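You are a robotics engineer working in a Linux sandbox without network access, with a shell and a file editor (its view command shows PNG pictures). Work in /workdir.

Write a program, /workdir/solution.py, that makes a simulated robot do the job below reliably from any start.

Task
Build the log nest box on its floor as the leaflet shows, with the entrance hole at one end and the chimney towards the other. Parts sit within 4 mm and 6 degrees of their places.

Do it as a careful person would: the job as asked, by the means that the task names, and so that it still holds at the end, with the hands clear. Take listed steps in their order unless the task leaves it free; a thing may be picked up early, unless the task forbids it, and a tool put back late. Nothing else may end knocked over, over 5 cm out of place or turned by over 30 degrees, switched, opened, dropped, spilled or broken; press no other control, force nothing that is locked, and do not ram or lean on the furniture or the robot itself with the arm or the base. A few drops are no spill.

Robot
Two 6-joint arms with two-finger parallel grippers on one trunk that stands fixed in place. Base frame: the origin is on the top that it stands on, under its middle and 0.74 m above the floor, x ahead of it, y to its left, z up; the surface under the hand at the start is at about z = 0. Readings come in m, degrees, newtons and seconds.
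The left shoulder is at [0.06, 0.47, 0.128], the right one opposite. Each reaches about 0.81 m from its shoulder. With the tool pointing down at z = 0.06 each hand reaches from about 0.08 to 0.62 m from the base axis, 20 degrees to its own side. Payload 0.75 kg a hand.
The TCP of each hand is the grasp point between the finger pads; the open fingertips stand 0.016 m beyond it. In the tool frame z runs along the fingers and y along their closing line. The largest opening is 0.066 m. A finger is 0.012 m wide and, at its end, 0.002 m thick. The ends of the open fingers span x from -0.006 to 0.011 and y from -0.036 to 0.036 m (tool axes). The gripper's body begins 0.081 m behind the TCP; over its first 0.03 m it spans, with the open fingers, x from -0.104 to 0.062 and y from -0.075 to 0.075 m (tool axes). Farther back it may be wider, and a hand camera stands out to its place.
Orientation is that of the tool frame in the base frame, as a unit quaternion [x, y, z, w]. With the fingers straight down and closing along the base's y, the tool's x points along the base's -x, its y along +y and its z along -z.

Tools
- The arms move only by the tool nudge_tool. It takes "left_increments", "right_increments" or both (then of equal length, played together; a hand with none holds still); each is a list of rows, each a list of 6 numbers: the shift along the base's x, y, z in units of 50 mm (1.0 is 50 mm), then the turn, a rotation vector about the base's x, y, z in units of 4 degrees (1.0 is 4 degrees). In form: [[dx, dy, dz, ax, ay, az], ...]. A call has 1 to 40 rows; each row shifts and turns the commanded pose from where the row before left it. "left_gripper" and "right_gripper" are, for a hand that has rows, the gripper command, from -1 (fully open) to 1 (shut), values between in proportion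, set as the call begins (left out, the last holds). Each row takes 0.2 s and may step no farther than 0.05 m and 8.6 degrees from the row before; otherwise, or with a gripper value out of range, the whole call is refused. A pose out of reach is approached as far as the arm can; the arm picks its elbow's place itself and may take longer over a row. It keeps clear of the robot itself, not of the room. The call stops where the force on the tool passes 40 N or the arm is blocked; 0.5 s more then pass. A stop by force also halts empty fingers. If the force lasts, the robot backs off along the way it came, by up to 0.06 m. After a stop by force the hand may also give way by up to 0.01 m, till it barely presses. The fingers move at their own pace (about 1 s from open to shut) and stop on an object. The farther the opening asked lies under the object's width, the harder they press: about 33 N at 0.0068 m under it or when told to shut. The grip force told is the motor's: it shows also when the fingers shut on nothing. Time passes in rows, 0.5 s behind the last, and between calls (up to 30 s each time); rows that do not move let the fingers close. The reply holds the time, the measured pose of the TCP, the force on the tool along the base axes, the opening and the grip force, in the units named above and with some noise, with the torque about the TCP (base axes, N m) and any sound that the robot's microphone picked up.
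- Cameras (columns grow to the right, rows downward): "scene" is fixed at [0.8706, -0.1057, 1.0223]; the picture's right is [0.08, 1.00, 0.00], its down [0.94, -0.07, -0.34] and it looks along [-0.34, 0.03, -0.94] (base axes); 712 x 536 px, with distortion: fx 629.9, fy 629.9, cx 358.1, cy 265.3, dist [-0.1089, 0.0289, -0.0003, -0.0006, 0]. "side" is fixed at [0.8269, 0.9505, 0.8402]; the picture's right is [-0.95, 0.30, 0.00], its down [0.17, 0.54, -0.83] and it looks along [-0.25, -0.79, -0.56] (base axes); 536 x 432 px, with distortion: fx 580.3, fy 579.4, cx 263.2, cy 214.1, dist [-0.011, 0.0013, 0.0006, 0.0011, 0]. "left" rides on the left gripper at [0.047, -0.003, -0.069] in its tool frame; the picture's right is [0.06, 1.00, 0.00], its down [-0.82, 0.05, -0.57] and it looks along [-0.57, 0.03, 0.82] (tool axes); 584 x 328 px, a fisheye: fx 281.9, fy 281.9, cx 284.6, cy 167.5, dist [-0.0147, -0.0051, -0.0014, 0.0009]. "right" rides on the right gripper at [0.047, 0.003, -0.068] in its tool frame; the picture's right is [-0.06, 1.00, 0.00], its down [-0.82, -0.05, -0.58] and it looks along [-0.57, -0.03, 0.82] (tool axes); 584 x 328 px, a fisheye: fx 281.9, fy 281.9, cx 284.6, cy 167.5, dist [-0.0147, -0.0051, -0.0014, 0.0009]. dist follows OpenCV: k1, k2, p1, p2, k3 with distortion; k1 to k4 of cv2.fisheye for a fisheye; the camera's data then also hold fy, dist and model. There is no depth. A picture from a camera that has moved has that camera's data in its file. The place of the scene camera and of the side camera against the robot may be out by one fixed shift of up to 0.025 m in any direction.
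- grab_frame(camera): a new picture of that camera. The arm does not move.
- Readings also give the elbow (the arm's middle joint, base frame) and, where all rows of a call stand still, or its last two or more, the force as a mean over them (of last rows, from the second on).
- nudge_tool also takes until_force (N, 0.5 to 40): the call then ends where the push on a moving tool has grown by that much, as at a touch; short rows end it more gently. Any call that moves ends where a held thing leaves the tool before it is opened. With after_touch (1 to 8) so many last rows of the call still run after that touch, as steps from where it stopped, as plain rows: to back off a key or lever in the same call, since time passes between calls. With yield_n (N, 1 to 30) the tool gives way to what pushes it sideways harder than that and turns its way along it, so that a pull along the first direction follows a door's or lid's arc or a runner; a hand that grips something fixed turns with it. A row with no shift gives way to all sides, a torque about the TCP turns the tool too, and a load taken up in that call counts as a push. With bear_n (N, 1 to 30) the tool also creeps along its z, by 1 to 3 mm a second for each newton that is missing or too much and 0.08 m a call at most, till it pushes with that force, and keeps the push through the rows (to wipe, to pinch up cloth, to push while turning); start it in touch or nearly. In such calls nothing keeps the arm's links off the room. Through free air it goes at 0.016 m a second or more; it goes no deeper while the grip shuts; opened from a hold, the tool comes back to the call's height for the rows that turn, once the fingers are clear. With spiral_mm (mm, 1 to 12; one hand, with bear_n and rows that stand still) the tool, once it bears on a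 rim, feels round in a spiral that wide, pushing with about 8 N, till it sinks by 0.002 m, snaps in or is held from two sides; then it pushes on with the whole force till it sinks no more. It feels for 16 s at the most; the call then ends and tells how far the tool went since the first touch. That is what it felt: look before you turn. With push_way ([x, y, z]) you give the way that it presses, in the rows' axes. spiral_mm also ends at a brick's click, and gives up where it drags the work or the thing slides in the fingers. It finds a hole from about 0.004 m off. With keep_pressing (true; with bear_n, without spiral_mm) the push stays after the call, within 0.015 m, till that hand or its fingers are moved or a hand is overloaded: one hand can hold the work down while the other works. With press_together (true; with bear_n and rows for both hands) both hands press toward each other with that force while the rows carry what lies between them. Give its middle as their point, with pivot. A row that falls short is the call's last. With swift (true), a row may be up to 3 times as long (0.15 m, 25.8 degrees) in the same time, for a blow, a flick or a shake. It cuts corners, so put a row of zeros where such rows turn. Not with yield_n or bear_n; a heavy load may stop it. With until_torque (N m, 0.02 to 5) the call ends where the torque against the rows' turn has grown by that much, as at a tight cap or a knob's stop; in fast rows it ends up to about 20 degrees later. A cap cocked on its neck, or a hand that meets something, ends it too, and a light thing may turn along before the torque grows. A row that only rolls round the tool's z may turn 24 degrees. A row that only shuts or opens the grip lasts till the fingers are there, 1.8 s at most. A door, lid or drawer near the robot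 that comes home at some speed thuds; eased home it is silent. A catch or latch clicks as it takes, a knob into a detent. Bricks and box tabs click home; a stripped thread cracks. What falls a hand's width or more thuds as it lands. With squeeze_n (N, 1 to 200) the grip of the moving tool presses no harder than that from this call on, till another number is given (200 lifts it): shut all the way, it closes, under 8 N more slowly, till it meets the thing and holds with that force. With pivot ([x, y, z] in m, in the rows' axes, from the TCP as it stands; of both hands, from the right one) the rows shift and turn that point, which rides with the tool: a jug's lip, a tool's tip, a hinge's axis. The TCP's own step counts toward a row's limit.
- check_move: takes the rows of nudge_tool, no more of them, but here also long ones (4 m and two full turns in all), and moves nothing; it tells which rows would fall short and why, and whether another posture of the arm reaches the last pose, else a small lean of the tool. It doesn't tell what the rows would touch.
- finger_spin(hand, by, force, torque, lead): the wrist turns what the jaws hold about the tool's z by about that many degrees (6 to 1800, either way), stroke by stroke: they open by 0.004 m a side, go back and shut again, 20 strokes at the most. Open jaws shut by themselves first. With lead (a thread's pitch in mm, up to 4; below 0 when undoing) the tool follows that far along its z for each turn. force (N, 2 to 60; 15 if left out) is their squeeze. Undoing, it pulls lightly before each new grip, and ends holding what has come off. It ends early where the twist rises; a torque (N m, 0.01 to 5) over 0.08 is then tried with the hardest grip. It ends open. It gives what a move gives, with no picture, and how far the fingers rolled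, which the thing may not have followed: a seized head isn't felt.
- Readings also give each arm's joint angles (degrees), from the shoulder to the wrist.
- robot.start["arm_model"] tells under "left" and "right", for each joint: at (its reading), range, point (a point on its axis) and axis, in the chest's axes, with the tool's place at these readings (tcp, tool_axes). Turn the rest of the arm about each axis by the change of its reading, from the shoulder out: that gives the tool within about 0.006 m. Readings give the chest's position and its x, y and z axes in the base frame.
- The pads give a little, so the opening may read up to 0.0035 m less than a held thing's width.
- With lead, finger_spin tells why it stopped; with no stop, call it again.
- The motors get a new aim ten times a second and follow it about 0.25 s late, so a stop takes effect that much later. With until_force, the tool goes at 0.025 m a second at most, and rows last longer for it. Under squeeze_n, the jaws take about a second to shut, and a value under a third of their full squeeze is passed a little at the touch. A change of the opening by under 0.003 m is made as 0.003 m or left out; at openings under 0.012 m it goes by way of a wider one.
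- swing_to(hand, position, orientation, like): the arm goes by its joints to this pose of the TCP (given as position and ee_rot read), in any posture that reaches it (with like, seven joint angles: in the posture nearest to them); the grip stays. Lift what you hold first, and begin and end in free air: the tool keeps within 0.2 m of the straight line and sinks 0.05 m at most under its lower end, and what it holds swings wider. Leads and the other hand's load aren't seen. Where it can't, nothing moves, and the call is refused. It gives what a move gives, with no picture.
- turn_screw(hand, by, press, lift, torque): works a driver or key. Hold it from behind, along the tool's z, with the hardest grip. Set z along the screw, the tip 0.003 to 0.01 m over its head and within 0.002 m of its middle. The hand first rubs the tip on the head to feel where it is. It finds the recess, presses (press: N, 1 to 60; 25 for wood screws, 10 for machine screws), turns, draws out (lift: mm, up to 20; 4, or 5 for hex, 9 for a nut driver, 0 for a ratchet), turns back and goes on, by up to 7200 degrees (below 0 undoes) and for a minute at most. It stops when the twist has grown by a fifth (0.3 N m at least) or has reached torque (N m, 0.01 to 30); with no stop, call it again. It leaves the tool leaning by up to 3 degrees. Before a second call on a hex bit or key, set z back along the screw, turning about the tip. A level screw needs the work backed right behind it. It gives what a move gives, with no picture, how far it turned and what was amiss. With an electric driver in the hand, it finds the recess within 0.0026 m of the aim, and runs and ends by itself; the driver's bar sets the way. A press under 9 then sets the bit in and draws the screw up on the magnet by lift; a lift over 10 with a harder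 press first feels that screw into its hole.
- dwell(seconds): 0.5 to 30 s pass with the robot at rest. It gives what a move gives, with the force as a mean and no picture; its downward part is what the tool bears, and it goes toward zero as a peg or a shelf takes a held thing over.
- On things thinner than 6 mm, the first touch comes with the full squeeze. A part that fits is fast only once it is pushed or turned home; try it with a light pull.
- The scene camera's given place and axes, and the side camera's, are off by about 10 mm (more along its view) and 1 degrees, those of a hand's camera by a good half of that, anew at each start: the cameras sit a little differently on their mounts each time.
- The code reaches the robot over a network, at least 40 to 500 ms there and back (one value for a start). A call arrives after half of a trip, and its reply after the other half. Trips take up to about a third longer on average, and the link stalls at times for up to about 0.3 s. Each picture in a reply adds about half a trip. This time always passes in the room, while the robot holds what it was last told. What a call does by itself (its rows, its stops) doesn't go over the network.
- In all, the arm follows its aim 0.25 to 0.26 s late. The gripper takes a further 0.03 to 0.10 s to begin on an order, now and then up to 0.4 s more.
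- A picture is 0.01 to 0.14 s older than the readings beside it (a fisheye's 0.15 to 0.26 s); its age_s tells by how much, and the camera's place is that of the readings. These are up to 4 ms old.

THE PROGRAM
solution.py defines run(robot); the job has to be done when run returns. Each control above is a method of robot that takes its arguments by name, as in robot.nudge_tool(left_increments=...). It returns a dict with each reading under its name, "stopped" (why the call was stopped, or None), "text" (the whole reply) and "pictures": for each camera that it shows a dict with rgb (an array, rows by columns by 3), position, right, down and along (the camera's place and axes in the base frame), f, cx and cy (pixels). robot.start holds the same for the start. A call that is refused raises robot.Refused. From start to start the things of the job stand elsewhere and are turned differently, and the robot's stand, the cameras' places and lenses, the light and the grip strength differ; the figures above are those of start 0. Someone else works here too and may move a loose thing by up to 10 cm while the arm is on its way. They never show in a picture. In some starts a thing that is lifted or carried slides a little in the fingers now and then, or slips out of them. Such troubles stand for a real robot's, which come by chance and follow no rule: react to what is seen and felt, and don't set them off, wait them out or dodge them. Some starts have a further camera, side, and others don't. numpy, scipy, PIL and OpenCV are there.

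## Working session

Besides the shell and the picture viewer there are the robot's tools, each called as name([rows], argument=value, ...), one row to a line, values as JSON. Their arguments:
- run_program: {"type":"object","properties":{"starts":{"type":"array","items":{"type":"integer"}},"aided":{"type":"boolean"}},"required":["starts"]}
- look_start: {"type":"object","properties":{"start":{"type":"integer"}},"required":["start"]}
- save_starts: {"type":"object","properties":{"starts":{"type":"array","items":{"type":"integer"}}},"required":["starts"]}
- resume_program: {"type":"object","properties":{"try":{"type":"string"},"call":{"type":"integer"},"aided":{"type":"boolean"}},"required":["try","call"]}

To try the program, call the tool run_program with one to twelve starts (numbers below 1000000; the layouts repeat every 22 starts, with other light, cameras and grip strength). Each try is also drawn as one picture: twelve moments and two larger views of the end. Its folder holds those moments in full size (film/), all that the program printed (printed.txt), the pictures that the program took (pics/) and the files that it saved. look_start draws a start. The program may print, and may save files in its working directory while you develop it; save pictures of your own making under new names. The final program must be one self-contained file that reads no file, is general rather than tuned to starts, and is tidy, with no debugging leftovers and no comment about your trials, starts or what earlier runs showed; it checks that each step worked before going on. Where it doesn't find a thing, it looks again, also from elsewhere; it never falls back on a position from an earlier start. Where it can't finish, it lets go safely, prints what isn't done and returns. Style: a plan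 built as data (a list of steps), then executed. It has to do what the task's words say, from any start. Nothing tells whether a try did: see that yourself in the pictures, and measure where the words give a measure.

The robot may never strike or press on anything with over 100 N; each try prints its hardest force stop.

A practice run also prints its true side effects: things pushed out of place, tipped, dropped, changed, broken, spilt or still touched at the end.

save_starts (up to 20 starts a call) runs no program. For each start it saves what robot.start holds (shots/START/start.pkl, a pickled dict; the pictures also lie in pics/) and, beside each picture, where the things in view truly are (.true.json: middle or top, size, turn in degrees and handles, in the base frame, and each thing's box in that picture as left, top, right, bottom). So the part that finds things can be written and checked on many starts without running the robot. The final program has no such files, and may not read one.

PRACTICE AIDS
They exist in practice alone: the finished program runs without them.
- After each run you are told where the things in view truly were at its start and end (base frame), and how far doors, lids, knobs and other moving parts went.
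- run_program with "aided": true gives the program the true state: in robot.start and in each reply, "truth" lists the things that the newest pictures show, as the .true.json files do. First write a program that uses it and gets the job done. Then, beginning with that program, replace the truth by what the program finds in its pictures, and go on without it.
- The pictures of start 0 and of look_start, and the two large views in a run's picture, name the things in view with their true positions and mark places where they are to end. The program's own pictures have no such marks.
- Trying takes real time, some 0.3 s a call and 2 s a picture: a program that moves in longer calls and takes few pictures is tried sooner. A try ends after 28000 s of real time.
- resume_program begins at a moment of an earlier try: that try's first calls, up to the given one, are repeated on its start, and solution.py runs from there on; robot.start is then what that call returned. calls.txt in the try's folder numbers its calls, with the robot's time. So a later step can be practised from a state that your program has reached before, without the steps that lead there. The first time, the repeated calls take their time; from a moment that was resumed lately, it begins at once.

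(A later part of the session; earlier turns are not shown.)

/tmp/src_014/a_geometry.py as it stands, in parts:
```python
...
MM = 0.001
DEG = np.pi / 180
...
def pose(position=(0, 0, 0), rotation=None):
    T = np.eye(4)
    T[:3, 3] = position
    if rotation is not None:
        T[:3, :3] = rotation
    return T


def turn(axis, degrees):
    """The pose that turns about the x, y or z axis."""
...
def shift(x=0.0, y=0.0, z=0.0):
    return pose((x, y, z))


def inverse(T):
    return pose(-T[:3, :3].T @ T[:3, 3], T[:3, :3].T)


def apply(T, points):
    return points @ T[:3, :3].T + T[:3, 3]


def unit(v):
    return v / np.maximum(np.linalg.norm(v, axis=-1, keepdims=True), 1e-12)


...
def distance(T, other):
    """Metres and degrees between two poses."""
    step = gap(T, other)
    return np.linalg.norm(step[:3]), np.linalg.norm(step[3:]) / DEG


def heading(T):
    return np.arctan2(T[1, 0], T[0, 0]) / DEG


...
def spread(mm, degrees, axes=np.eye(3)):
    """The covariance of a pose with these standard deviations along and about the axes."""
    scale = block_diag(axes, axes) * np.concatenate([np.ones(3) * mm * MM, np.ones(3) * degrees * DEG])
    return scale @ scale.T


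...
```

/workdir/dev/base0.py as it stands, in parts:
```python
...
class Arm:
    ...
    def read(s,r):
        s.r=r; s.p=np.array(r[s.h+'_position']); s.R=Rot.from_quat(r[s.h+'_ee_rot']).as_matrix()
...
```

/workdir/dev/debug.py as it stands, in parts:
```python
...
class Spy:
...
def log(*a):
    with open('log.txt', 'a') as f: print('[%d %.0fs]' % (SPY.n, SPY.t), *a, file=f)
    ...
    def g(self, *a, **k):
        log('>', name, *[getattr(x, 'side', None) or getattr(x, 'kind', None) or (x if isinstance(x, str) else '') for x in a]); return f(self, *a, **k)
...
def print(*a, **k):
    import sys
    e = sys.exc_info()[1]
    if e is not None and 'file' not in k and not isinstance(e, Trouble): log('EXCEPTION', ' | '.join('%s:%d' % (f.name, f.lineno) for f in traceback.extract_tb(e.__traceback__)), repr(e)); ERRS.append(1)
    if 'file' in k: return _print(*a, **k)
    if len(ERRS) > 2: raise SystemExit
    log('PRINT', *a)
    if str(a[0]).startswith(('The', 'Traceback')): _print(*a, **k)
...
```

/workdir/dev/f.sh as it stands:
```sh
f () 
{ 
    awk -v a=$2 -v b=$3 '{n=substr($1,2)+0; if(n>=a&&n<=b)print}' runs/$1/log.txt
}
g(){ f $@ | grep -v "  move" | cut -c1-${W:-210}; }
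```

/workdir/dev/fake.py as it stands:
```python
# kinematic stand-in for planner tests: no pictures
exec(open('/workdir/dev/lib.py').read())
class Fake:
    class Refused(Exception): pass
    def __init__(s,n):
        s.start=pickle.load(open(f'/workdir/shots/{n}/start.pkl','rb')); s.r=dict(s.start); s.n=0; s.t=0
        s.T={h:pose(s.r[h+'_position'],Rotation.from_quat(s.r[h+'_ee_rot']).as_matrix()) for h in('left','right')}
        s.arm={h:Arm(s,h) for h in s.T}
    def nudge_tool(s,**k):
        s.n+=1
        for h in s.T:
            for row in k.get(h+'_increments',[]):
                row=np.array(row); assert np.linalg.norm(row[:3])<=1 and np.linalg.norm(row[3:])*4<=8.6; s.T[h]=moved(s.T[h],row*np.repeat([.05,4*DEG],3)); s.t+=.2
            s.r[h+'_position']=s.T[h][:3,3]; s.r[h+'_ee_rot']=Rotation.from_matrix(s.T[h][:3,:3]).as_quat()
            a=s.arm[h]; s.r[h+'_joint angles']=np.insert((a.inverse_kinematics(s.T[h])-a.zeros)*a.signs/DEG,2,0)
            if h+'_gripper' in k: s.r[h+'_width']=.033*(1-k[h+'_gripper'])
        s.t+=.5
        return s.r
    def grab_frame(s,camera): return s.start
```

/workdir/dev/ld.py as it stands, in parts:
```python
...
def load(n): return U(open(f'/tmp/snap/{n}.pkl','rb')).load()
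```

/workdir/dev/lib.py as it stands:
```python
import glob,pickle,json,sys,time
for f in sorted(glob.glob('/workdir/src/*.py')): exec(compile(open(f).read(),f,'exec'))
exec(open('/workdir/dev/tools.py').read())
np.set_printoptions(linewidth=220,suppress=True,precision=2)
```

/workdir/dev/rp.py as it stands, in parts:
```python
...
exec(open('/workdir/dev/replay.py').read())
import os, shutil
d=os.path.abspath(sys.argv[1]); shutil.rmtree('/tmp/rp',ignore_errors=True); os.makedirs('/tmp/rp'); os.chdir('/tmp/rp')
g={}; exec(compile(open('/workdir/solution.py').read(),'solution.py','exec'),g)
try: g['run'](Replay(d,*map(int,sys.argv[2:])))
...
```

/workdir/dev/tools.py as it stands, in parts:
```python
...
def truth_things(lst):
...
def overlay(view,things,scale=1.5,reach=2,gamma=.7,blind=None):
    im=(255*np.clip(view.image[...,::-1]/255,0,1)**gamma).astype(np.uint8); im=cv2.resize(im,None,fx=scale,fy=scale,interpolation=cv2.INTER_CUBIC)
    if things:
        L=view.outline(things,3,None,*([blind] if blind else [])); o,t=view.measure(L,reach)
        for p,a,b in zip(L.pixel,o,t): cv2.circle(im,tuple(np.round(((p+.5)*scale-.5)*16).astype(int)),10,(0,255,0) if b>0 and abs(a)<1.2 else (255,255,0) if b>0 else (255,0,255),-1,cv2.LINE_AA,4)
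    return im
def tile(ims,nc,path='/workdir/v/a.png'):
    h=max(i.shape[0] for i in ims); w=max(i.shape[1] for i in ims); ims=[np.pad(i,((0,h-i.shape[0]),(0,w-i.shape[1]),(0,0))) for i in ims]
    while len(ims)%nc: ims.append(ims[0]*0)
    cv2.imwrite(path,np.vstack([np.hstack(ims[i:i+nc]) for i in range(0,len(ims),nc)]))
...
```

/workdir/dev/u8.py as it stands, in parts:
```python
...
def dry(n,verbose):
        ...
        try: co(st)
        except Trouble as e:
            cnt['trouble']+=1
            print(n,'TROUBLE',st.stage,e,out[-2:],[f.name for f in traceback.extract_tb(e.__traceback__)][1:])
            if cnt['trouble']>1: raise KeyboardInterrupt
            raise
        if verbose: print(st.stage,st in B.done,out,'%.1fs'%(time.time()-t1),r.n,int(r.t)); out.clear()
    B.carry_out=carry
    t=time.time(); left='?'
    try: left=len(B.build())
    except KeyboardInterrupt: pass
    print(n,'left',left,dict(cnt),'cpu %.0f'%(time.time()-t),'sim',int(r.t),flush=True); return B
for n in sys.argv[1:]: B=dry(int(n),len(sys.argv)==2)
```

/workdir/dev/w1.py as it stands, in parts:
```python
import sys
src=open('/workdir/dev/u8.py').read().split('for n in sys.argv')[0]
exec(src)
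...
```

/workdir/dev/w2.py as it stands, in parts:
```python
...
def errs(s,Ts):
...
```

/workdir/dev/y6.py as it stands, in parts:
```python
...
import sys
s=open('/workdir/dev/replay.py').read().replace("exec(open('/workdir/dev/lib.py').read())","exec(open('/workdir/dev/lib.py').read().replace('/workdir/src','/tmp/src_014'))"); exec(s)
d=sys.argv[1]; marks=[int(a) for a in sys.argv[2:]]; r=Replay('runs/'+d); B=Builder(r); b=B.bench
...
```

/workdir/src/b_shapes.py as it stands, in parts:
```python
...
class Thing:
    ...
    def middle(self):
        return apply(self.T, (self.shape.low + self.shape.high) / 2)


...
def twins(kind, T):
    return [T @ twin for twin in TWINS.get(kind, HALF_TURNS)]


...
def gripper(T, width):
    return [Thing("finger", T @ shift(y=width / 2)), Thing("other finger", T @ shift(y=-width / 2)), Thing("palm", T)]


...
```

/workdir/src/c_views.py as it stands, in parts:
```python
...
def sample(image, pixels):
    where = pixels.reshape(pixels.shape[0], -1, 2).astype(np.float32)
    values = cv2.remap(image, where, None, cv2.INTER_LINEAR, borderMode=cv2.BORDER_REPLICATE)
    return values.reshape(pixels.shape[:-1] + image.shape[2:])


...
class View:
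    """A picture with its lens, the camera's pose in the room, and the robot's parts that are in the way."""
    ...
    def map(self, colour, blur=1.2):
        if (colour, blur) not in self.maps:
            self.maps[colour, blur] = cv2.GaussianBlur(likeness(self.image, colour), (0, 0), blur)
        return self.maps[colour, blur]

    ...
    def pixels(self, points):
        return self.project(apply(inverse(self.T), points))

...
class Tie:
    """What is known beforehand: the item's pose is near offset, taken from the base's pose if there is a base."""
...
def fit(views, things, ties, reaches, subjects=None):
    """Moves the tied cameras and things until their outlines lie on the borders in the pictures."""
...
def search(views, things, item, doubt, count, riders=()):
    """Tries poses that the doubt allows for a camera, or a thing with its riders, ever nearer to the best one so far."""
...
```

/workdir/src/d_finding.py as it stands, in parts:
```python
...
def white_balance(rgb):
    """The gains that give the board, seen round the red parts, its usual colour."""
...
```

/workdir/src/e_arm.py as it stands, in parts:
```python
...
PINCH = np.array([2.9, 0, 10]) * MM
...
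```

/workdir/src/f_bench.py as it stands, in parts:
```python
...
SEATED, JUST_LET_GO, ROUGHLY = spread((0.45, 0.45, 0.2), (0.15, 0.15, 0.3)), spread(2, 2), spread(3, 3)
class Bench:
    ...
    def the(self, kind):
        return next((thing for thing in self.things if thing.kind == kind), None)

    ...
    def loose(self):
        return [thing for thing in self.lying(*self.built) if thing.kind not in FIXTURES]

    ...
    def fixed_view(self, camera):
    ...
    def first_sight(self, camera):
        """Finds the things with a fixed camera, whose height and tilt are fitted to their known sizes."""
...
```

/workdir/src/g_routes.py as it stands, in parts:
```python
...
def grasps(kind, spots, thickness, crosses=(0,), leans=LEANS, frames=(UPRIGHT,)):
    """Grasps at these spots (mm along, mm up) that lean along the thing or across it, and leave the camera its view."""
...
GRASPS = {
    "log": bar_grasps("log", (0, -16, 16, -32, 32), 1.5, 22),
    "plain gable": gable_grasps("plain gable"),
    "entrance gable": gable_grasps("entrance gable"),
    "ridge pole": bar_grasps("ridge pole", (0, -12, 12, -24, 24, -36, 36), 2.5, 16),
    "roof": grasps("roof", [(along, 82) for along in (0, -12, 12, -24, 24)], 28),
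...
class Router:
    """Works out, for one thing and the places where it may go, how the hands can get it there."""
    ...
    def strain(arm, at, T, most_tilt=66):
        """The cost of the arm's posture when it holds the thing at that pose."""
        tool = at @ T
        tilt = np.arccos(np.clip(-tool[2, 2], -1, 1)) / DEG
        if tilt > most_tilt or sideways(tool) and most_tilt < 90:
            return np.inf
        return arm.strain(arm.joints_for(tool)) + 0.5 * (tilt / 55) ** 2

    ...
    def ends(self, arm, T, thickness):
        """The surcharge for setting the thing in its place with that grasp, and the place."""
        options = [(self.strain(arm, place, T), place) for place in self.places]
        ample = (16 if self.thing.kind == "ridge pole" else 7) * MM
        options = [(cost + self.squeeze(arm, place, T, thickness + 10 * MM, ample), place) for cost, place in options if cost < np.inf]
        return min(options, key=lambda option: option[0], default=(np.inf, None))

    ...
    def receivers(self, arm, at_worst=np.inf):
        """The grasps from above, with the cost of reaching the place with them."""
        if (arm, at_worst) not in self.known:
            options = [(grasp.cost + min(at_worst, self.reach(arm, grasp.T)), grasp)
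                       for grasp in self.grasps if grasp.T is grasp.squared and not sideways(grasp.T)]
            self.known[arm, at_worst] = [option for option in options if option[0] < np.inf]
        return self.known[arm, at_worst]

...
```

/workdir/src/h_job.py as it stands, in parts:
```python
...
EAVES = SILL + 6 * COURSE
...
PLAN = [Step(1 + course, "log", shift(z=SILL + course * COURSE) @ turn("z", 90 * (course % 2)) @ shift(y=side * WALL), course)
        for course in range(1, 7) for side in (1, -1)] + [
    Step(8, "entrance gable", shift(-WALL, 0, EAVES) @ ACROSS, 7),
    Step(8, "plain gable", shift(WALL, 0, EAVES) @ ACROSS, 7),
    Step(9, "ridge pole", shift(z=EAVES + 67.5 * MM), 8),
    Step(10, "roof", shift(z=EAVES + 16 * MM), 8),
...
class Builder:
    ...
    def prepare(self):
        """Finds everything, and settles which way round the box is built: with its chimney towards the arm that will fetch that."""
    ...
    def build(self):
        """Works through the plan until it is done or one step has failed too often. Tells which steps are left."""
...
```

```bash
cd /workdir; python3 - <<'E'
s=open('dev/u8.py').read()
s=s.replace("    t=time.time(); left='?'\n","""    t=time.time(); left='?'
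    import os
    FROM=int(os.environ.get('FROM',0))
    if FROM:
        B.prepare()
        for st in PLAN:
            if st.stage<FROM:
                th=[x for x in b.loose() if x.kind==st.kind][0]; th.T=b.the('floor').T@st.place; th.doubt=SEATED
                b.built[th]=next(p for o,p in B.done.items() if o.stage==st.on); B.done[st]=th
""").replace("print(n,'left',left,dict(cnt),","print(n,'left',left,dict(cnt),*(out if FROM else []),")
s=s.replace("for n in sys.argv[1:]: B=","import os\nif os.environ.get('ALONG'): GRASPS['roof']=grasps('roof',[(a,82) for a in eval(os.environ['ALONG'])],28)\nfor n in sys.argv[1:]: B=")
open('dev/u8.py','w').write(s)
E
export OMP_NUM_THREADS=1 FROM=10; (ALONG='(0,)' python3 dev/u8.py $(seq 0 10) > /tmp/a1 2>&1 &  ALONG='(0,)' python3 dev/u8.py $(seq 11 21) > /tmp/a2 2>&1; wait); cat /tmp/a1 /tmp/a2 | cut -c1-220
```

```text
0 left 2 {'pick': 12} Lroo(425,262) o0 l0 c0 w52 Lroo(476,490) o0 l0 c0 w52 Lroo(476,490) o0 l0 c0 w52 Lroo(476,490) o0 l0 c0 w52 Lroo(476,490) o0 l0 c0 w52 Lroo(476,490) o0 l0 c0 w52 Lroo(476,490) o0 l0 c0 w52 Lroo(476,
1 left 2 {'pick': 12} Lroo(427,260) o0 l0 c0 w52 Lroo(437,247) o0 l0 c0 w52 Lroo(437,247) o0 l0 c0 w52 Lroo(437,247) o0 l0 c0 w52 Lroo(437,247) o0 l0 c0 w52 Lroo(437,247) o0 l0 c0 w52 Lroo(437,247) o0 l0 c0 w52 Lroo(437,
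2 left 0 {'pick': 2} Lroo(427,261) o0 l-50 c0 w52 Lchi(646,307) o0 l40 c0 w49 cpu 20 sim 69
3 left 2 {'pick': 12} Lroo(427,260) o0 l0 c0 w52 Lroo(438,246) o0 l0 c0 w52 Lroo(438,246) o0 l0 c0 w52 Lroo(438,246) o0 l0 c0 w52 Lroo(438,246) o0 l0 c0 w52 Lroo(438,246) o0 l0 c0 w52 Lroo(438,246) o0 l0 c0 w52 Lroo(438,
4 left 2 {'pick': 12} Lroo(433,260) o0 l0 c0 w52 Lroo(445,243) o0 l0 c0 w52 Lroo(445,243) o0 l0 c0 w52 Lroo(445,243) o0 l0 c0 w52 Lroo(445,243) o0 l0 c0 w52 Lroo(445,243) o0 l0 c0 w52 Lroo(445,243) o0 l0 c0 w52 Lroo(445,
5 left 2 {'pick': 12} Lroo(427,260) o0 l0 c0 w52 Lroo(439,244) o0 l0 c0 w52 Lroo(439,244) o0 l0 c0 w52 Lroo(439,244) o0 l0 c0 w52 Lroo(439,244) o0 l0 c0 w52 Lroo(439,244) o0 l0 c0 w52 Lroo(439,244) o0 l0 c0 w52 Lroo(439,
6 left 2 {'pick': 12} Lroo(421,255) o0 l0 c0 w52 Lroo(510,484) o0 l0 c0 w52 Lroo(510,484) o0 l0 c0 w52 Lroo(510,484) o0 l0 c0 w52 Lroo(510,484) o0 l0 c0 w52 Lroo(510,484) o0 l0 c0 w52 Lroo(510,484) o0 l0 c0 w52 Lroo(510,
7 left 2 {'pick': 12} Lroo(434,262) o0 l0 c0 w52 Lroo(443,238) o0 l0 c0 w52 Lroo(443,238) o0 l0 c0 w52 Lroo(443,238) o0 l0 c0 w52 Lroo(443,238) o0 l0 c0 w52 Lroo(443,238) o0 l0 c0 w52 Lroo(443,238) o0 l0 c0 w52 Lroo(443,
8 left 2 {'pick': 12} Lroo(431,261) o0 l0 c0 w52 Lroo(441,175) o0 l0 c0 w52 Lroo(441,175) o0 l0 c0 w52 Lroo(441,175) o0 l0 c0 w52 Lroo(441,175) o0 l0 c0 w52 Lroo(441,175) o0 l0 c0 w52 Lroo(441,175) o0 l0 c0 w52 Lroo(441,
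9 left 2 {'pick': 12} Lroo(422,259) o0 l0 c0 w52 Lroo(435,244) o0 l0 c0 w52 Lroo(435,244) o0 l0 c0 w52 Lroo(435,244) o0 l0 c0 w52 Lroo(435,244) o0 l0 c0 w52 Lroo(435,244) o0 l0 c0 w52 Lroo(435,244) o0 l0 c0 w52 Lroo(435,
10 left 2 {'pick': 12} Lroo(427,259) o0 l0 c0 w52 Lroo(439,248) o0 l0 c0 w52 Lroo(439,248) o0 l0 c0 w52 Lroo(439,248) o0 l0 c0 w52 Lroo(439,248) o0 l0 c0 w52 Lroo(439,248) o0 l0 c0 w52 Lroo(439,248) o0 l0 c0 w52 Lroo(439
11 left 0 {'pick': 2} Lroo(426,261) o0 l-40 c0 w52 Lchi(558,266) o0 l0 c40 w49 cpu 21 sim 69
12 left 2 {'pick': 12} Lroo(440,256) o0 l0 c0 w52 Lroo(444,246) o0 l0 c0 w52 Lroo(444,246) o0 l0 c0 w52 Lroo(444,246) o0 l0 c0 w52 Lroo(444,246) o0 l0 c0 w52 Lroo(444,246) o0 l0 c0 w52 Lroo(444,246) o0 l0 c0 w52 Lroo(444
13 left 2 {'pick': 12} Lroo(427,261) o0 l0 c0 w52 Lroo(479,246) o0 l0 c0 w52 Lroo(479,246) o0 l0 c0 w52 Lroo(479,246) o0 l0 c0 w52 Lroo(479,246) o0 l0 c0 w52 Lroo(479,246) o0 l0 c0 w52 Lroo(479,246) o0 l0 c0 w52 Lroo(479
14 left 2 {'pick': 12} Lroo(422,259) o0 l0 c0 w52 Lroo(510,489) o0 l0 c0 w52 Lroo(510,489) o0 l0 c0 w52 Lroo(510,489) o0 l0 c0 w52 Lroo(510,489) o0 l0 c0 w52 Lroo(510,489) o0 l0 c0 w52 Lroo(510,489) o0 l0 c0 w52 Lroo(510
15 left 2 {'pick': 12} Lroo(421,262) o0 l0 c0 w52 Lroo(435,176) o0 l0 c0 w52 Lroo(435,176) o0 l0 c0 w52 Lroo(435,176) o0 l0 c0 w52 Lroo(435,176) o0 l0 c0 w52 Lroo(435,176) o0 l0 c0 w52 Lroo(435,176) o0 l0 c0 w52 Lroo(435
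16 left 2 {'pick': 12} Lroo(419,213) o0 l0 c0 w52 Lroo(431,198) o0 l0 c0 w52 Lroo(431,198) o0 l0 c0 w52 Lroo(431,198) o0 l0 c0 w52 Lroo(431,198) o0 l0 c0 w52 Lroo(431,198) o0 l0 c0 w52 Lroo(431,198) o0 l0 c0 w52 Lroo(431
17 left 2 {'pick': 12} Lroo(421,262) o0 l0 c0 w52 Lroo(432,246) o0 l0 c0 w52 Lroo(432,246) o0 l0 c0 w52 Lroo(432,246) o0 l0 c0 w52 Lroo(432,246) o0 l0 c0 w52 Lroo(432,246) o0 l0 c0 w52 Lroo(432,246) o0 l0 c0 w52 Lroo(432
18 left 2 {'pick': 12} Lroo(432,260) o0 l0 c0 w52 Lroo(485,489) o0 l0 c0 w52 Lroo(485,489) o0 l0 c0 w52 Lroo(485,489) o0 l0 c0 w52 Lroo(485,489) o0 l0 c0 w52 Lroo(485,489) o0 l0 c0 w52 Lroo(485,489) o0 l0 c0 w52 Lroo(485
19 left 2 {'pick': 12} Lroo(426,261) o0 l0 c0 w52 Lroo(438,246) o0 l0 c0 w52 Lroo(438,246) o0 l0 c0 w52 Lroo(438,246) o0 l0 c0 w52 Lroo(438,246) o0 l0 c0 w52 Lroo(438,246) o0 l0 c0 w52 Lroo(438,246) o0 l0 c0 w52 Lroo(438
20 left 2 {'pick': 12} Lroo(431,261) o0 l0 c0 w52 Lroo(442,246) o0 l0 c0 w52 Lroo(442,246) o0 l0 c0 w52 Lroo(442,246) o0 l0 c0 w52 Lroo(442,246) o0 l0 c0 w52 Lroo(442,246) o0 l0 c0 w52 Lroo(442,246) o0 l0 c0 w52 Lroo(442
21 left 2 {'pick': 12} Lroo(429,262) o0 l0 c0 w52 Lroo(481,245) o0 l0 c0 w52 Lroo(481,245) o0 l0 c0 w52 Lroo(481,245) o0 l0 c0 w52 Lroo(481,245) o0 l0 c0 w52 Lroo(481,245) o0 l0 c0 w52 Lroo(481,245) o0 l0 c0 w52 Lroo(481
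```

```bash
cd /workdir; cat > dev/z1.py <<'E'
import os,sys
os.environ['FROM']='10'
src=open('/workdir/dev/u8.py').read().replace("try: left=len(B.build())","return B\n    try: pass").replace("for n in sys.argv[1:]: B=dry(int(n),len(sys.argv)==2)","")
exec(src)
def desc(g):
    p=apply(g.T,PINCH); z=g.T[:3,2]; return 'o%d l%d cam%d'%(round(p[0]*1e3),round(np.arctan2(z[0],-z[2])/DEG),np.sign(g.T[0,0]))
for n in map(int,sys.argv[1:]):
    B=dry(n,0); b=B.bench; roof=b.the('roof'); st=PLAN[-2]
    print(n,'floor',b.the('floor').T[:3,3],heading(b.the('floor').T),'roof',heading(roof.T),'chim',b.the('chimney').T[:3,3])
    for flip in 0,180:
        pl=b.the('floor').T@turn('z',flip)@st.place
        R=Router(b,roof,[pl])
        for a in b.arms:
            print(' flip',flip,a.side,[ '%s %.1f/%.1f/%.1f'%(desc(g),c,R.ends(a,g.T,g.thickness)[0],R.strain(a,roof.T,g.T)) for c,g in sorted([x for x in R.receivers(a) if abs(apply(x[1].T,PINCH)[0])<.001],key=lambda x:x[0])[:4]])
        ch=b.the('chimney'); R=Router(b,ch,twins('chimney',b.the('floor').T@turn('z',flip)@PLAN[-1].place))
        print('   chimney',[(a.side,round(min([c for c,g in R.receivers(a)]+[99]),1)) for a in b.arms])
E
python3 dev/z1.py 0 6 12 2 | cut -c1-220
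```

```text
0 floor [ 0.44 -0.07  0.01] 180.0 roof 0.05025765754606922 chim [0.55 0.27 0.03]
 flip 0 left []
 flip 0 right ['o0 l-20 cam-1 0.3/1.8/inf', 'o0 l-30 cam-1 0.4/0.4/inf', 'o0 l-30 cam1 0.5/0.2/inf', 'o0 l-40 cam-1 0.5/0.5/inf']
   chimney [('left', np.float64(0.5)), ('right', np.float64(0.1))]
 flip 180 left []
 flip 180 right ['o0 l20 cam-1 0.1/1.2/inf', 'o0 l30 cam-1 0.2/0.2/inf', 'o0 l20 cam1 0.3/1.8/inf', 'o0 l30 cam1 0.4/0.4/inf']
   chimney [('left', np.float64(1.1)), ('right', np.float64(0.3))]
6 floor [ 0.43 -0.08  0.01] -179.0 roof -179.33455199596392 chim [0.55 0.31 0.03]
 flip 0 left []
 flip 0 right ['o0 l-20 cam-1 0.3/0.3/inf', 'o0 l-30 cam-1 0.4/0.4/inf', 'o0 l-30 cam1 0.5/0.2/inf', 'o0 l-40 cam-1 0.5/0.5/inf']
   chimney [('left', np.float64(0.5)), ('right', np.float64(0.1))]
 flip 180 left []
 flip 180 right ['o0 l20 cam-1 0.1/0.1/inf', 'o0 l30 cam-1 0.2/0.2/inf', 'o0 l20 cam1 0.3/0.3/inf', 'o0 l30 cam1 0.4/0.4/inf']
   chimney [('left', np.float64(1.0)), ('right', np.float64(0.2))]
12 floor [ 0.44 -0.07  0.01] 180.0 roof -8.891214223628197 chim [0.66 0.25 0.03]
 flip 0 left []
 flip 0 right ['o0 l-20 cam-1 0.3/0.3/inf', 'o0 l-30 cam-1 0.4/0.4/inf', 'o0 l-30 cam1 0.5/0.2/inf', 'o0 l-40 cam-1 0.5/0.5/inf']
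   chimney [('left', np.float64(0.5)), ('right', np.float64(0.1))]
 flip 180 left []
 flip 180 right ['o0 l20 cam-1 0.1/0.1/inf', 'o0 l30 cam-1 0.2/0.2/inf', 'o0 l20 cam1 0.3/0.3/inf', 'o0 l30 cam1 0.4/0.4/inf']
   chimney [('left', np.float64(1.1)), ('right', np.float64(0.3))]
2 floor [ 0.43 -0.07  0.01] 89.0 roof -179.90184844967314 chim [0.65 0.31 0.03]
 flip 0 left ['o0 l-50 cam-1 0.7/0.7/0.6', 'o0 l-60 cam-1 0.8/8.3/0.8', 'o0 l-40 cam-1 1.5/1.5/0.5', 'o0 l-40 cam1 6.1/4.9/0.4']
 flip 0 right ['o0 l20 cam-1 0.1/0.1/inf', 'o0 l30 cam-1 0.2/0.2/inf', 'o0 l20 cam1 0.3/0.3/inf', 'o0 l30 cam1 0.4/0.4/inf']
   chimney [('left', np.float64(0.4)), ('right', np.float64(0.2))]
 flip 180 left ['o0 l50 cam1 0.7/0.7/inf', 'o0 l60 cam1 0.8/8.3/inf', 'o0 l40 cam1 1.5/1.5/1.3', 'o0 l40 cam-1 6.1/4.9/1.6']
 flip 180 right ['o0 l-20 cam-1 0.3/0.3/inf', 'o0 l-30 cam-1 0.4/0.4/inf', 'o0 l-10 cam1 0.4/0.4/inf', 'o0 l-10 cam-1 0.5/0.5/inf']
   chimney [('left', np.float64(0.8)), ('right', np.float64(0.1))]
```

```bash
cd /workdir; cat > dev/z2.py <<'E'
import pickle,sys,re,numpy as np
for d in sys.argv[1:]:
    st,tape=pickle.load(open(d+'/tape.pkl','rb'))
    F={s:[r[s+'_grip_force'] for n,k,r in tape if s+'_grip_force' in r and r[s+'_grip_force']>5] for s in('left','right')}
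    ev=[]; k=0; arm=None
    for l in open(d+'/log.txt'):
        if '> take' in l: k+=1; arm=l.split()[4][0]+l.split()[5][:3]
        if 'TROUBLE' in l and 'no longer held' in l: ev.append('%d%s:LOST'%(k,arm))
        for m in re.finditer(r'load (\d+)/(\d+) g\[([^]]*)\]',l):
            g=np.array(m.group(3).split(),float)
            if np.linalg.norm(g[:3])>5 or np.linalg.norm(g[3:])>5: ev.append('%d%s:%.0fmm/%.0fd'%(k,arm,np.linalg.norm(g[:3]),np.linalg.norm(g[3:])))
    print(d[5:],k,[round(float(np.median(v)),1) if v else 0 for v in F.values()],*ev[:12])
E
python3 dev/z2.py runs/01[346]_start*
```

```text
013_start11 21 [32.9, 33.0] 19lrid:0mm/6d
013_start16 23 [33.0, 33.0] 19rrid:1mm/5d
013_start25 20 [33.0, 33.0]
013_start34 20 [25.0, 25.0]
013_start4 28 [22.0, 22.0] 4rlog:8mm/3d
013_start42 17 [32.9, 33.0]
013_start6 20 [25.1, 25.1] 17rrid:1mm/6d 17rrid:2mm/6d
013_start9 22 [33.0, 33.0]
014_start14 19 [33.0, 33.0]
014_start15 21 [26.1, 26.0] 21lchi:LOST 21lchi:LOST 21lchi:LOST
014_start16 2 [0, 33.2]
014_start17 24 [33.0, 33.0] 18rpla:7mm/1d
014_start20 25 [33.0, 33.0] 22rrid:1mm/5d 25lchi:LOST
014_start34 21 [25.0, 25.0]
014_start42 30 [33.0, 33.0] 29lroo:45mm/32d
014_start6 19 [25.1, 24.9] 14lent:6mm/1d 19rrid:LOST
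016_start42 28 [33.0, 33.0] 7llog:10mm/4d 25lroo:59mm/42d
016_start500016 37 [33.0, 33.0] 17lent:7mm/3d 27rroo:7mm/5d 34lpla:10mm/10d
```

```bash
cd /workdir; cat > dev/raw.py <<'E'
# raw(RUN, call) -> picture dict with rgb
import pickle,glob,cv2
def raws(d):
    st,tape=pickle.load(open(d+'/tape.pkl','rb')); files=sorted((f for f in glob.glob(d+'/pics/*.png') if '/000_' not in f),key=lambda f:int(f.split('/')[-1].split('_')[0])); out={}; k=0
    for n,(name,kw,r) in enumerate(tape,1):
        if r.get('pictures'): out[n]=(files[k],kw['camera'],r); k+=1
    return out
E
python3 - <<'E'
exec(open('/workdir/dev/raw.py').read())
import numpy as np
d='/workdir/runs/016_start42'; R=raws(d); print(R[646][:2],R[647][:2])
a=cv2.imread(R[647][0])[::-1,::-1]; o=cv2.imread(glob.glob(d+'/ov/0647_*')[0])[:,584:]
c=lambda i:cv2.resize(i[105:200,225:400],None,fx=5,fy=5,interpolation=cv2.INTER_CUBIC)
cv2.imwrite('/workdir/v/a.png',np.hstack([c((255*(a/255)**.7).astype(np.uint8)),c(o)]))
st,tape=pickle.load(open(d+'/tape.pkl','rb'))
last=None
for n,(name,kw,r) in enumerate(tape,1):
    for t in r.get('truth') or []:
        if 'floor' in t['name'] and (t['centre'],t['yaw'])!=last: last=(t['centre'],t['yaw']); print(n,last,end='; ') if n>480 else 0
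E
grep -n "MOVED floor" runs/016_start42/log.txt | sed 's/.*\(\[[0-9]* [0-9]*s\]\).*\(floor [0-9/]*\).*\(MOVED floor [^]]*]\).*/\1 \2 \3/'
```

```text
('/workdir/runs/016_start42/pics/687_right.png', 'right') ('/workdir/runs/016_start42/pics/688_left.png', 'left')
[647 1199s] floor 23/35 MOVED floor [ 1.2 -3.5  0.  -0.  -0.   0.6]
```

View /workdir/v/a.png

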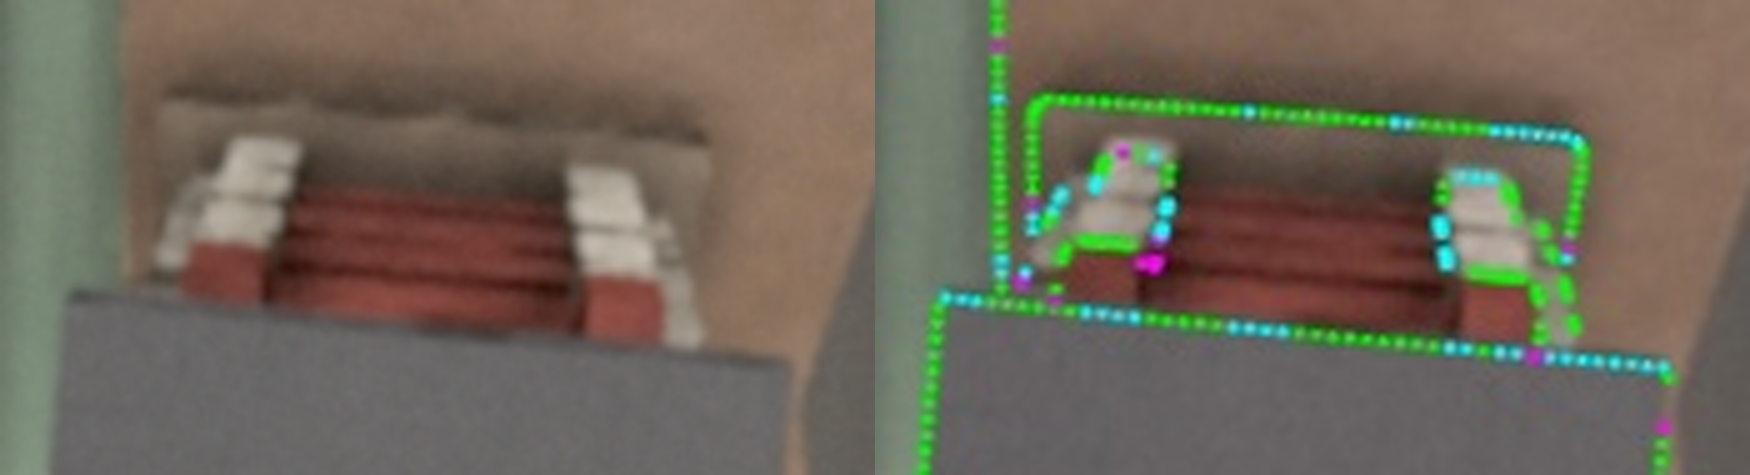

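```bash
cd /workdir; cat > dev/z3.py <<'E'
exec(open('/workdir/dev/lib.py').read()); exec(open('/workdir/dev/raw.py').read())
d='/workdir/runs/016_start42'; R=raws(d)
f,c,r=R[633]; p={**r['pictures'][c],'rgb':cv2.imread(f)[...,::-1]}
v=View(p,white_balance(p['rgb'])); v.riding=gripper(inverse(pose((.047,-.003,-.069),np.array([[.06,1,0],[-.82,.05,-.57],[-.57,.03,.82]]).T)),.066)[:2]
best=[]
for yaw in range(0,360,20):
  for up in (-90,90):
    t=Thing('roof',turn('z',yaw)@turn('y',up)); t.T=shift(*(np.array([.510,.184,.102])-t.middle))@t.T
    search([v],[t],t,spread(15,6),3000)
    s=fit([v],[t],[Tie(t,t.T,spread(15,6))],(9,6,4,3,2,2))[t]; best.append((s.found,s.share,yaw,up,t.T))
best.sort(key=lambda b:-b[0]); print([b[:4] for b in best[:4]])
t=Thing('roof',best[0][4]); 
# rectify the inner face of each slope
ims=[overlay(v,[t],1.5)]
for sy in (1,-1):
    xs=np.arange(-100,100,.25); ss=np.arange(0,112,.25); dirv=unit(np.array([0,90.4*sy,-66.8])); nrm=np.array([0,-abs(dirv[2])*sy,-abs(dirv[1])])
    for h in (0,):
        P=(np.array([0,0,66.8])+xs[None,:,None]*np.array([1,0,0])+ss[:,None,None]*dirv+h*nrm)*MM
        im=sample(v.image,v.pixels(apply(t.T,P))); im=(255*np.clip(im[...,::-1]/255,0,1)**.6).astype(np.uint8)
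        for x in range(-80,81,20): cv2.line(im,((x+100)*4,0),((x+100)*4,12),(0,255,255)); cv2.putText(im,str(x),((x+100)*4-10,25),0,.4,(0,255,255))
        ims.append(im)
print('eye in roof',apply(inverse(t.T),v.T[:3,3])*1e3)
tile(ims,2)
E
python3 dev/z3.py
```

```text
[(np.int64(125), np.float64(0.9689922480620154), 40, -90), (np.int64(115), np.float64(0.9274193548387096), 220, 90), (np.int64(93), np.float64(0.58125), 240, 90), (np.int64(88), np.float64(0.5827814569536424), 160, -90)]
eye in roof [281.02 140.26   2.55]
```

View /workdir/v/a.png

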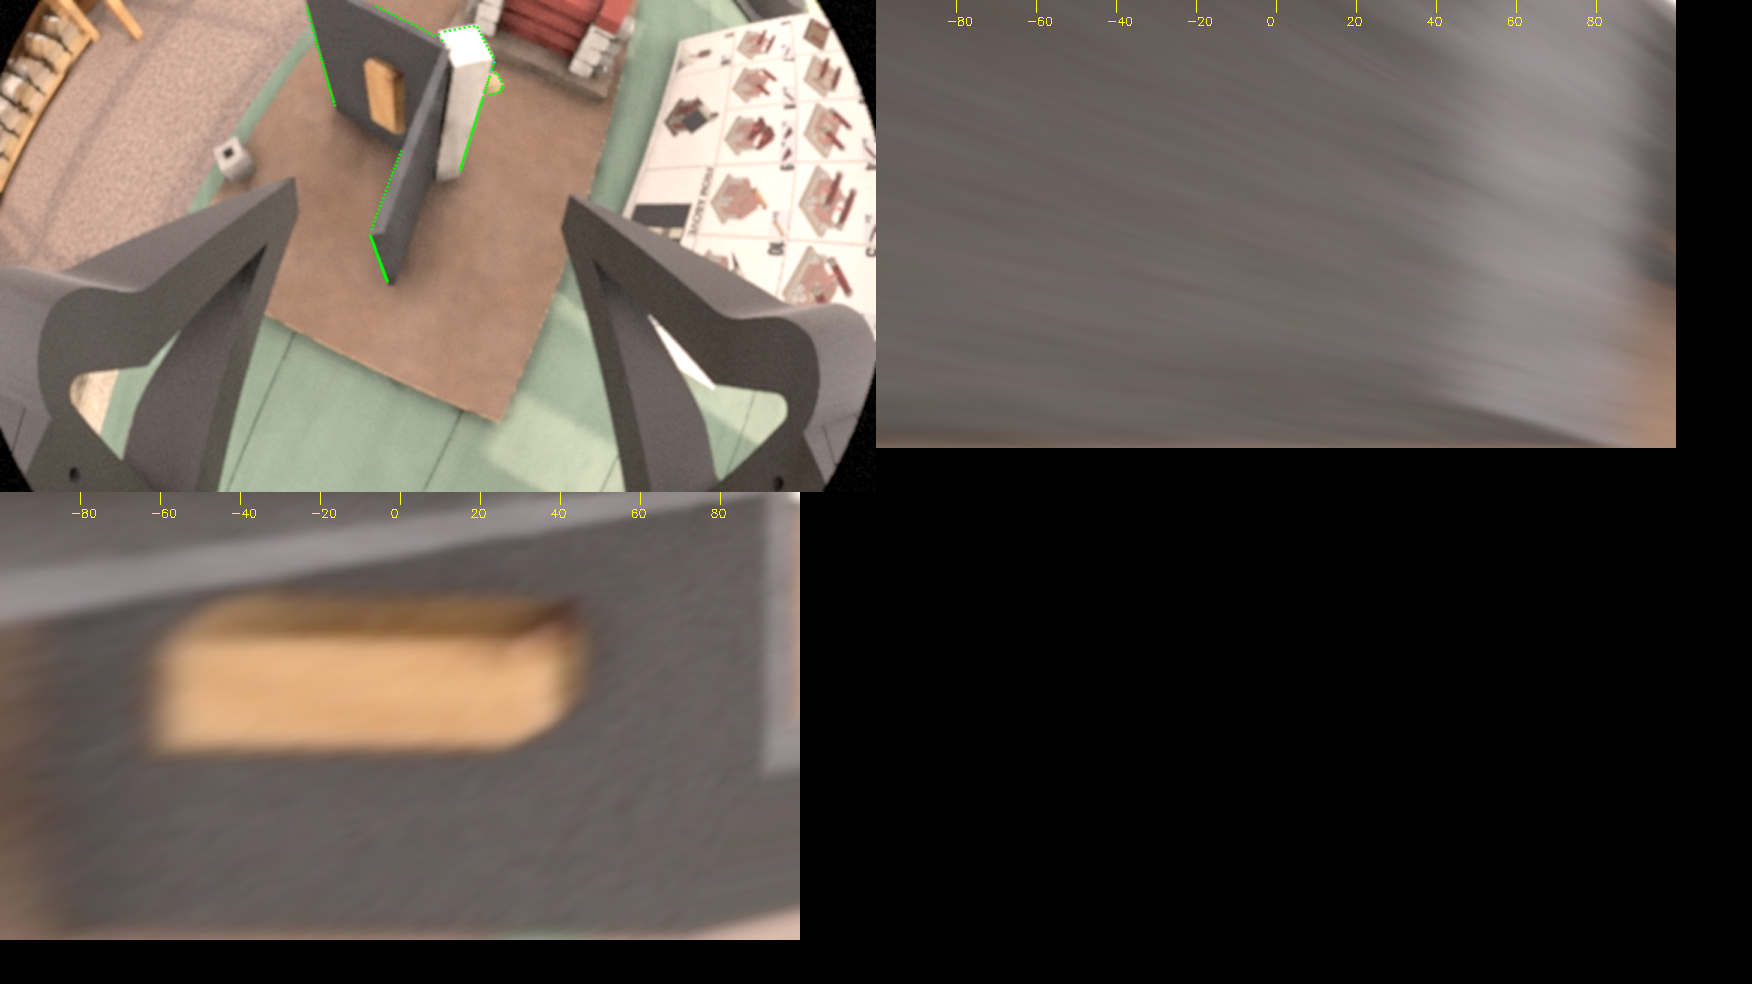

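```bash
cd /workdir; cat > dev/z4.py <<'E'
import sys,re,numpy as np
for d in sys.argv[1:]:
    L=open(d+'/log.txt').read().split('\n'); T=[(int(l[1:].split()[0]),l) for l in L if '   truth ' in l]
    if not T or not any('STEP 11' in l for l in L): continue
    last=T[-1][0]; P=lambda l:np.array(re.search(r'\] +truth [a-z ]+\[([^]]*)\]',l).group(1).split(),float)
    def off(l):
        p=P(l); k=l.split('truth ')[1][:3]
        if k=='log': return p[:2]-(np.array([0,np.sign(p[1])*56]) if abs(p[1])>30 else np.array([np.sign(p[0])*56,0]))
        return p[:2]-(np.array([np.sign(p[0])*56,0]) if k in('ent','pla') else 0)
    s=''
    for k in 'entrance','plain','ridge':
        a=[l for n,l in T if k in l and n<last]; b=[l for n,l in T if k in l and n==last]
        s+='  %s %s>%s'%(k[:3],'%d,%d'%tuple(off(a[-1])) if a else '?','%d,%d'%tuple(off(b[-1])) if b else '?')
    logs=[np.linalg.norm(off(l)) for n,l in T if n==last and 'truth log' in l]
    print(d[5:],s,'logs',len(logs),'%.1f'%max(logs+[0]))
E
python3 dev/z4.py runs/01[1-6]_start*
```

```text
012_start0   ent -2,0>-3,2  pla -1,0>-2,2  rid -2,2>-1,2 logs 12 2.2
013_start11   ent -1,-2>-1,-1  pla 0,-2>0,0  rid 0,0>0,0 logs 12 1.4
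013_start16   ent -1,-1>0,2  pla -1,-1>1,4  rid -1,3>-1,3 logs 12 3.2
013_start25   ent -1,0>-1,0  pla -1,0>0,-1  rid -2,1>-1,0 logs 12 1.4
013_start34   ent -1,-1>-1,-2  pla -1,-2>0,-4  rid -2,-4>-1,-4 logs 12 3.2
013_start4   ent -4,-2>-3,-2  pla -3,-3>-2,-1  rid -2,-3>-2,-2 logs 12 3.6
013_start6   ent -3,-1>-3,-1  pla -3,-1>-2,-1  rid -4,-1>-4,0 logs 12 3.6
013_start9   ent 0,1>-1,1  pla -1,-1>-1,0  rid -1,0>-1,1 logs 12 2.0
014_start15   ent 0,0>0,-1  pla 0,-2>0,-2  rid -1,0>0,-2 logs 12 2.0
014_start17   ent -1,1>1,-2  pla -1,-1>2,-3  rid 0,0>1,-3 logs 12 2.8
014_start20   ent 0,1>-1,2  pla 0,1>-1,1  rid 0,0>0,1 logs 12 1.4
014_start34   ent -2,1>-1,1  pla -2,-1>-1,-1  rid -2,0>-1,0 logs 12 2.0
016_start42   ent -1,1>-1,2  pla 0,1>0,2  rid -1,-1>-1,2 logs 12 1.4
```

```bash
cd /workdir; cat > dev/z5.py <<'E'
# accuracy of the scene camera alone for the top parts against the floor
exec(open('/workdir/dev/lib.py').read()); exec(open('/workdir/dev/raw.py').read())
class Rb:
    def grab_frame(s,camera): return {'pictures':{camera:s.pic}}
for d in sys.argv[1:]:
    st,tape=pickle.load(open(d+'/tape.pkl','rb')); R=raws(d); rb=Rb(); rb.start=st; b=Bench(rb); first=True; errs=[]; roof=[]
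    L=open(d+'/log.txt').read().split('\n'); n10=[int(l[1:].split()[0]) for l in L if 'STEP 11' in l]
    ends=[int(l[1:].split()[0])+1 for l in L if '=== END True' in l]
    for n,(name,kw,r) in enumerate(tape,1):
        for a in b.arms:
            if a.side+'_joint angles' in r: a.q=a.zeros+a.signs*np.delete(r[a.side+'_joint angles'],2)*DEG; a.width=r[a.side+'_width']
        if n not in R or R[n][1]!='scene' or not(first or n in ends or n==len(tape)): continue
        rb.pic={**r['pictures']['scene'],'rgb':cv2.imread(R[n][0])[...,::-1]}
        if first: b.first_sight('scene'); first=False; F0=b.the('floor').T; T0=[t for t in truth_things(r['truth']) if t.kind=='floor'][0].T; M=min((F0@turn('z',a)@inverse(T0) for a in(0,180)),key=lambda T:distance(T,np.eye(4))[1]); fix=[b.the('board'),b.the('leaflet')]; fix=[t for t in fix if t]; continue
        tr=truth_things(r['truth']); fl=[t for t in tr if t.kind=='floor']
        if not fl: continue
        fl=fl[0]; parts=[t for t in tr if t is not fl and np.abs((inverse(fl.T)@t.T)[:2,3]).max()<.07]; rel={t:inverse(fl.T)@t.T for t in parts}
        if not parts: continue
        rf=None
        if n10 and n>=n10[0]-2:
            g=[t for t in parts if 'gable' in t.kind]
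            if len(g)<2: continue
            g.sort(key=lambda t:t.kind); u=np.sign(rel[g[1]][0,3]); c=(rel[g[0]]+rel[g[1]])[:2,3]/2
            rf=Thing('roof',fl.T@shift(*c,EAVES+16*MM)@turn('z',90-90*u)); rel[rf]=inverse(fl.T)@rf.T; parts.append(rf)
        for t in [fl]+parts: t.T=M@t.T
        v=b.fixed_view('scene'); th=fix+[fl]+parts
        S=spread((2,2,.1),(.1,.1,1.5))
        sup=fit([v],th,[Tie(v,v.T,spread(3,.2))]+[Tie(t,t.T,spread((3,3,.2),(.1,.1,1))) for t in fix+[fl]]+[Tie(t,rel[t],S,fl) for t in parts],(4,3,2,2))
        top=max(parts,key=lambda t:t.middle[2]); W=fl.T[:3,:3]
        e=W@((inverse(fl.T)@top.T)[:3,3]-rel[top][:3,3])*1e3
        if top is rf: roof.append('%.1f,%.1f(%d/%d f%d/%d)'%(e[0],e[1],sup[top].found,sup[top].expected,sup[fl].found,sup[fl].expected))
        elif sup[top].found>10: errs.append(e[:2])
    if errs: print(d[-12:],len(errs),'mean',np.mean(errs,0),'sd',np.std(errs,0),'roof',*roof,flush=True)
E
export OMP_NUM_THREADS=1; (python3 dev/z5.py runs/012_start0 runs/013_start{11,16,25,34,4,6} > /tmp/a1 2>&1 & python3 dev/z5.py runs/013_start9 runs/014_start{15,17,20,34} runs/016_start42 > /tmp/a2 2>&1; wait); cat /tmp/a1 /tmp/a2 | cut -c1-200
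```

```text
s/012_start0 11 mean [-0.02  0.09] sd [0.49 0.32] roof -0.1,0.2(91/103 f14/15) 0.5,0.1(80/95 f13/15) 0.3,0.2(104/124 f14/15)
/013_start11 10 mean [-0.1   0.28] sd [0.35 0.44] roof 0.4,0.0(86/99 f5/7) 0.3,0.3(97/117 f3/4) 0.4,0.1(127/142 f4/7)
/013_start16 10 mean [-0.05 -0.04] sd [0.26 0.28] roof 0.9,0.3(79/90 f3/4) 0.9,0.6(74/92 f3/5) 0.3,0.3(81/93 f4/5)
/013_start25 12 mean [-0.06 -0.15] sd [0.33 0.39] roof 0.8,0.6(131/132 f5/7) 0.3,-0.2(115/125 f5/7) 0.3,-0.4(139/148 f5/7)
/013_start34 12 mean [-0.49 -0.24] sd [0.44 0.41] roof -1.8,-0.8(107/114 f9/11) -1.3,0.2(95/107 f9/11) -1.3,-0.1(105/116 f9/11)
s/013_start4 10 mean [0.07 0.15] sd [0.43 0.36] roof 0.0,-0.0(84/89 f7/9) -0.0,-0.2(77/87 f9/9) -0.2,-0.5(88/96 f8/9)
s/013_start6 6 mean [-0.22 -0.21] sd [0.48 0.38] roof -0.1,-0.8(103/104 f5/5) -0.0,-0.1(105/111 f3/3) -0.3,-0.9(123/130 f5/5)
s/013_start9 10 mean [-0.58  0.26] sd [0.46 0.4 ] roof 0.3,1.1(61/64 f6/6) 0.5,1.0(75/88 f6/6) 0.5,1.0(85/98 f6/6)
/014_start15 9 mean [-0.11 -0.67] sd [0.2  0.29] roof 0.6,-1.0(87/102 f4/6) -0.5,-1.2(95/110 f2/7)
/014_start17 12 mean [-0.25  0.11] sd [0.19 0.42] roof -0.9,-0.1(86/90 f6/7) -1.1,-0.3(80/88 f6/6) -1.1,-0.2(71/76 f6/6) -1.0,-0.0(84/95 f6/6)
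/014_start20 9 mean [-0.13 -0.36] sd [0.32 0.23] roof -0.7,-0.1(110/119 f8/11) -0.1,0.2(102/116 f7/9) 0.0,0.3(118/134 f9/11)
/014_start34 14 mean [-0.62 -0.17] sd [0.38 0.34] roof -0.6,-0.4(109/117 f12/12) -0.9,0.2(98/106 f10/12) -0.8,-0.1(111/120 f10/12)
/016_start42 12 mean [-0.32  0.09] sd [0.32 0.41] roof 0.0,0.3(105/113 f7/11) -0.1,0.4(90/102 f6/10) 0.0,0.4(103/114 f6/11)
```

```bash
cd /workdir; diff <(cut -c1-120 /tmp/rp_016_start42/log.txt | sed 's/ [0-9.]*s$//; s/cpu.*//') <(cut -c1-120 runs/016_start42/log.txt | sed 's/ [0-9.]*s$//; s/cpu.*//') | head -12 | cut -c1-170;  tail -5 /tmp/rp_016_start42/log.txt | cut -c1-200; . dev/f.sh; f 016_start42 297 302 | cut -c1-200
```

```text
13c13
< [13 58s] look  l 436/504 d[-2.1  0.2  0.8 -0.4 -0.  -0.5] floor 154/161 MOVED leaflet [-0.2 -3.5 -0.  -0.   0.   0.2] 0.
---
> [13 58s] look  l 436/504 d[-2.1  0.2  0.8 -0.4 -0.  -0.5] floor 154/161 MOVED leaflet [-0.2 -3.5 -0.  -0.   0.   0.2] 1.
53c53
< [36 120s] look  r 234/244 d[ 0.6  0.4  0.8  0.1 -0.1 -0. ] load 126/126 g[-0.9 -0.   1.1  0.1  0.8  0.1] floor 25/27 0.2
---
> [36 120s] look  r 234/244 d[ 0.6  0.4  0.8  0.1 -0.1 -0. ] load 126/126 g[-0.9 -0.   1.1  0.1  0.8  0.1] floor 25/27 0.3
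199c199
< [141 303s] look  r 324/429 d[-0.3 -0.  -0.  -0.1 -0.1 -0. ] load 44/107 g[ 0.5  0.7  0.3 -0.   3.2 -0.3] floor 51/52 0.3
---
> [141 303s] look  r 324/429 d[-0.3 -0.  -0.  -0.1 -0.1 -0. ] load 44/107 g[ 0.5  0.7  0.3 -0.   3.2 -0.3] floor 51/52 0.4
[299 555s] > watch left  
[300 563s] TROUBLE the right arm did not get where it was sent
[300 563s] PRINT Stage 6: the right arm did not get where it was sent.
[300 563s] > recover
[300 563s] > park right 
[297 549s]   move l 1 [ 58.6 -67.3  51.8  35.6  24.7  91. ] err [ 0.66  1.87 -5.33 -1.89  4.42  1.26]
[297 549s] > park right 
[298 555s]   move r 1 [-95.  -52.7  45.4  13.2  14.9 -52.7] err [ 0.85 -0.06  1.38 -0.91 -1.41  0.63]
[299 555s] glance scene NEW log [662.6 127.1  23.5]
[299 555s] > peer 
[300 563s]   move l 1 [ -51.6   34.5  -15.4  -39.2  -33.4 -111.5] err [-0.57 -0.09 -2.34  1.72  1.08 -1.9 ]
[301 563s] look  l 386/437 d[ 0.7 -0.3 -0.2 -0.   0.   0.1] floor 5/6 0.3s
[301 563s] examine log True [ 0. -0.  0. -0. -0.  0.] at [663.7 127.   23.5] zz [-0. -0. 10.]
[301 563s] === STEP 6 log [-56.   0.  78.]
[301 563s] > take left log  
[302 569s]   move l 1 [ -6.8  27.5 -22.7   3.3  -1.8  19.9] err [ 0.41 -0.05 -1.36 -0.28  0.85 -0.48]
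```

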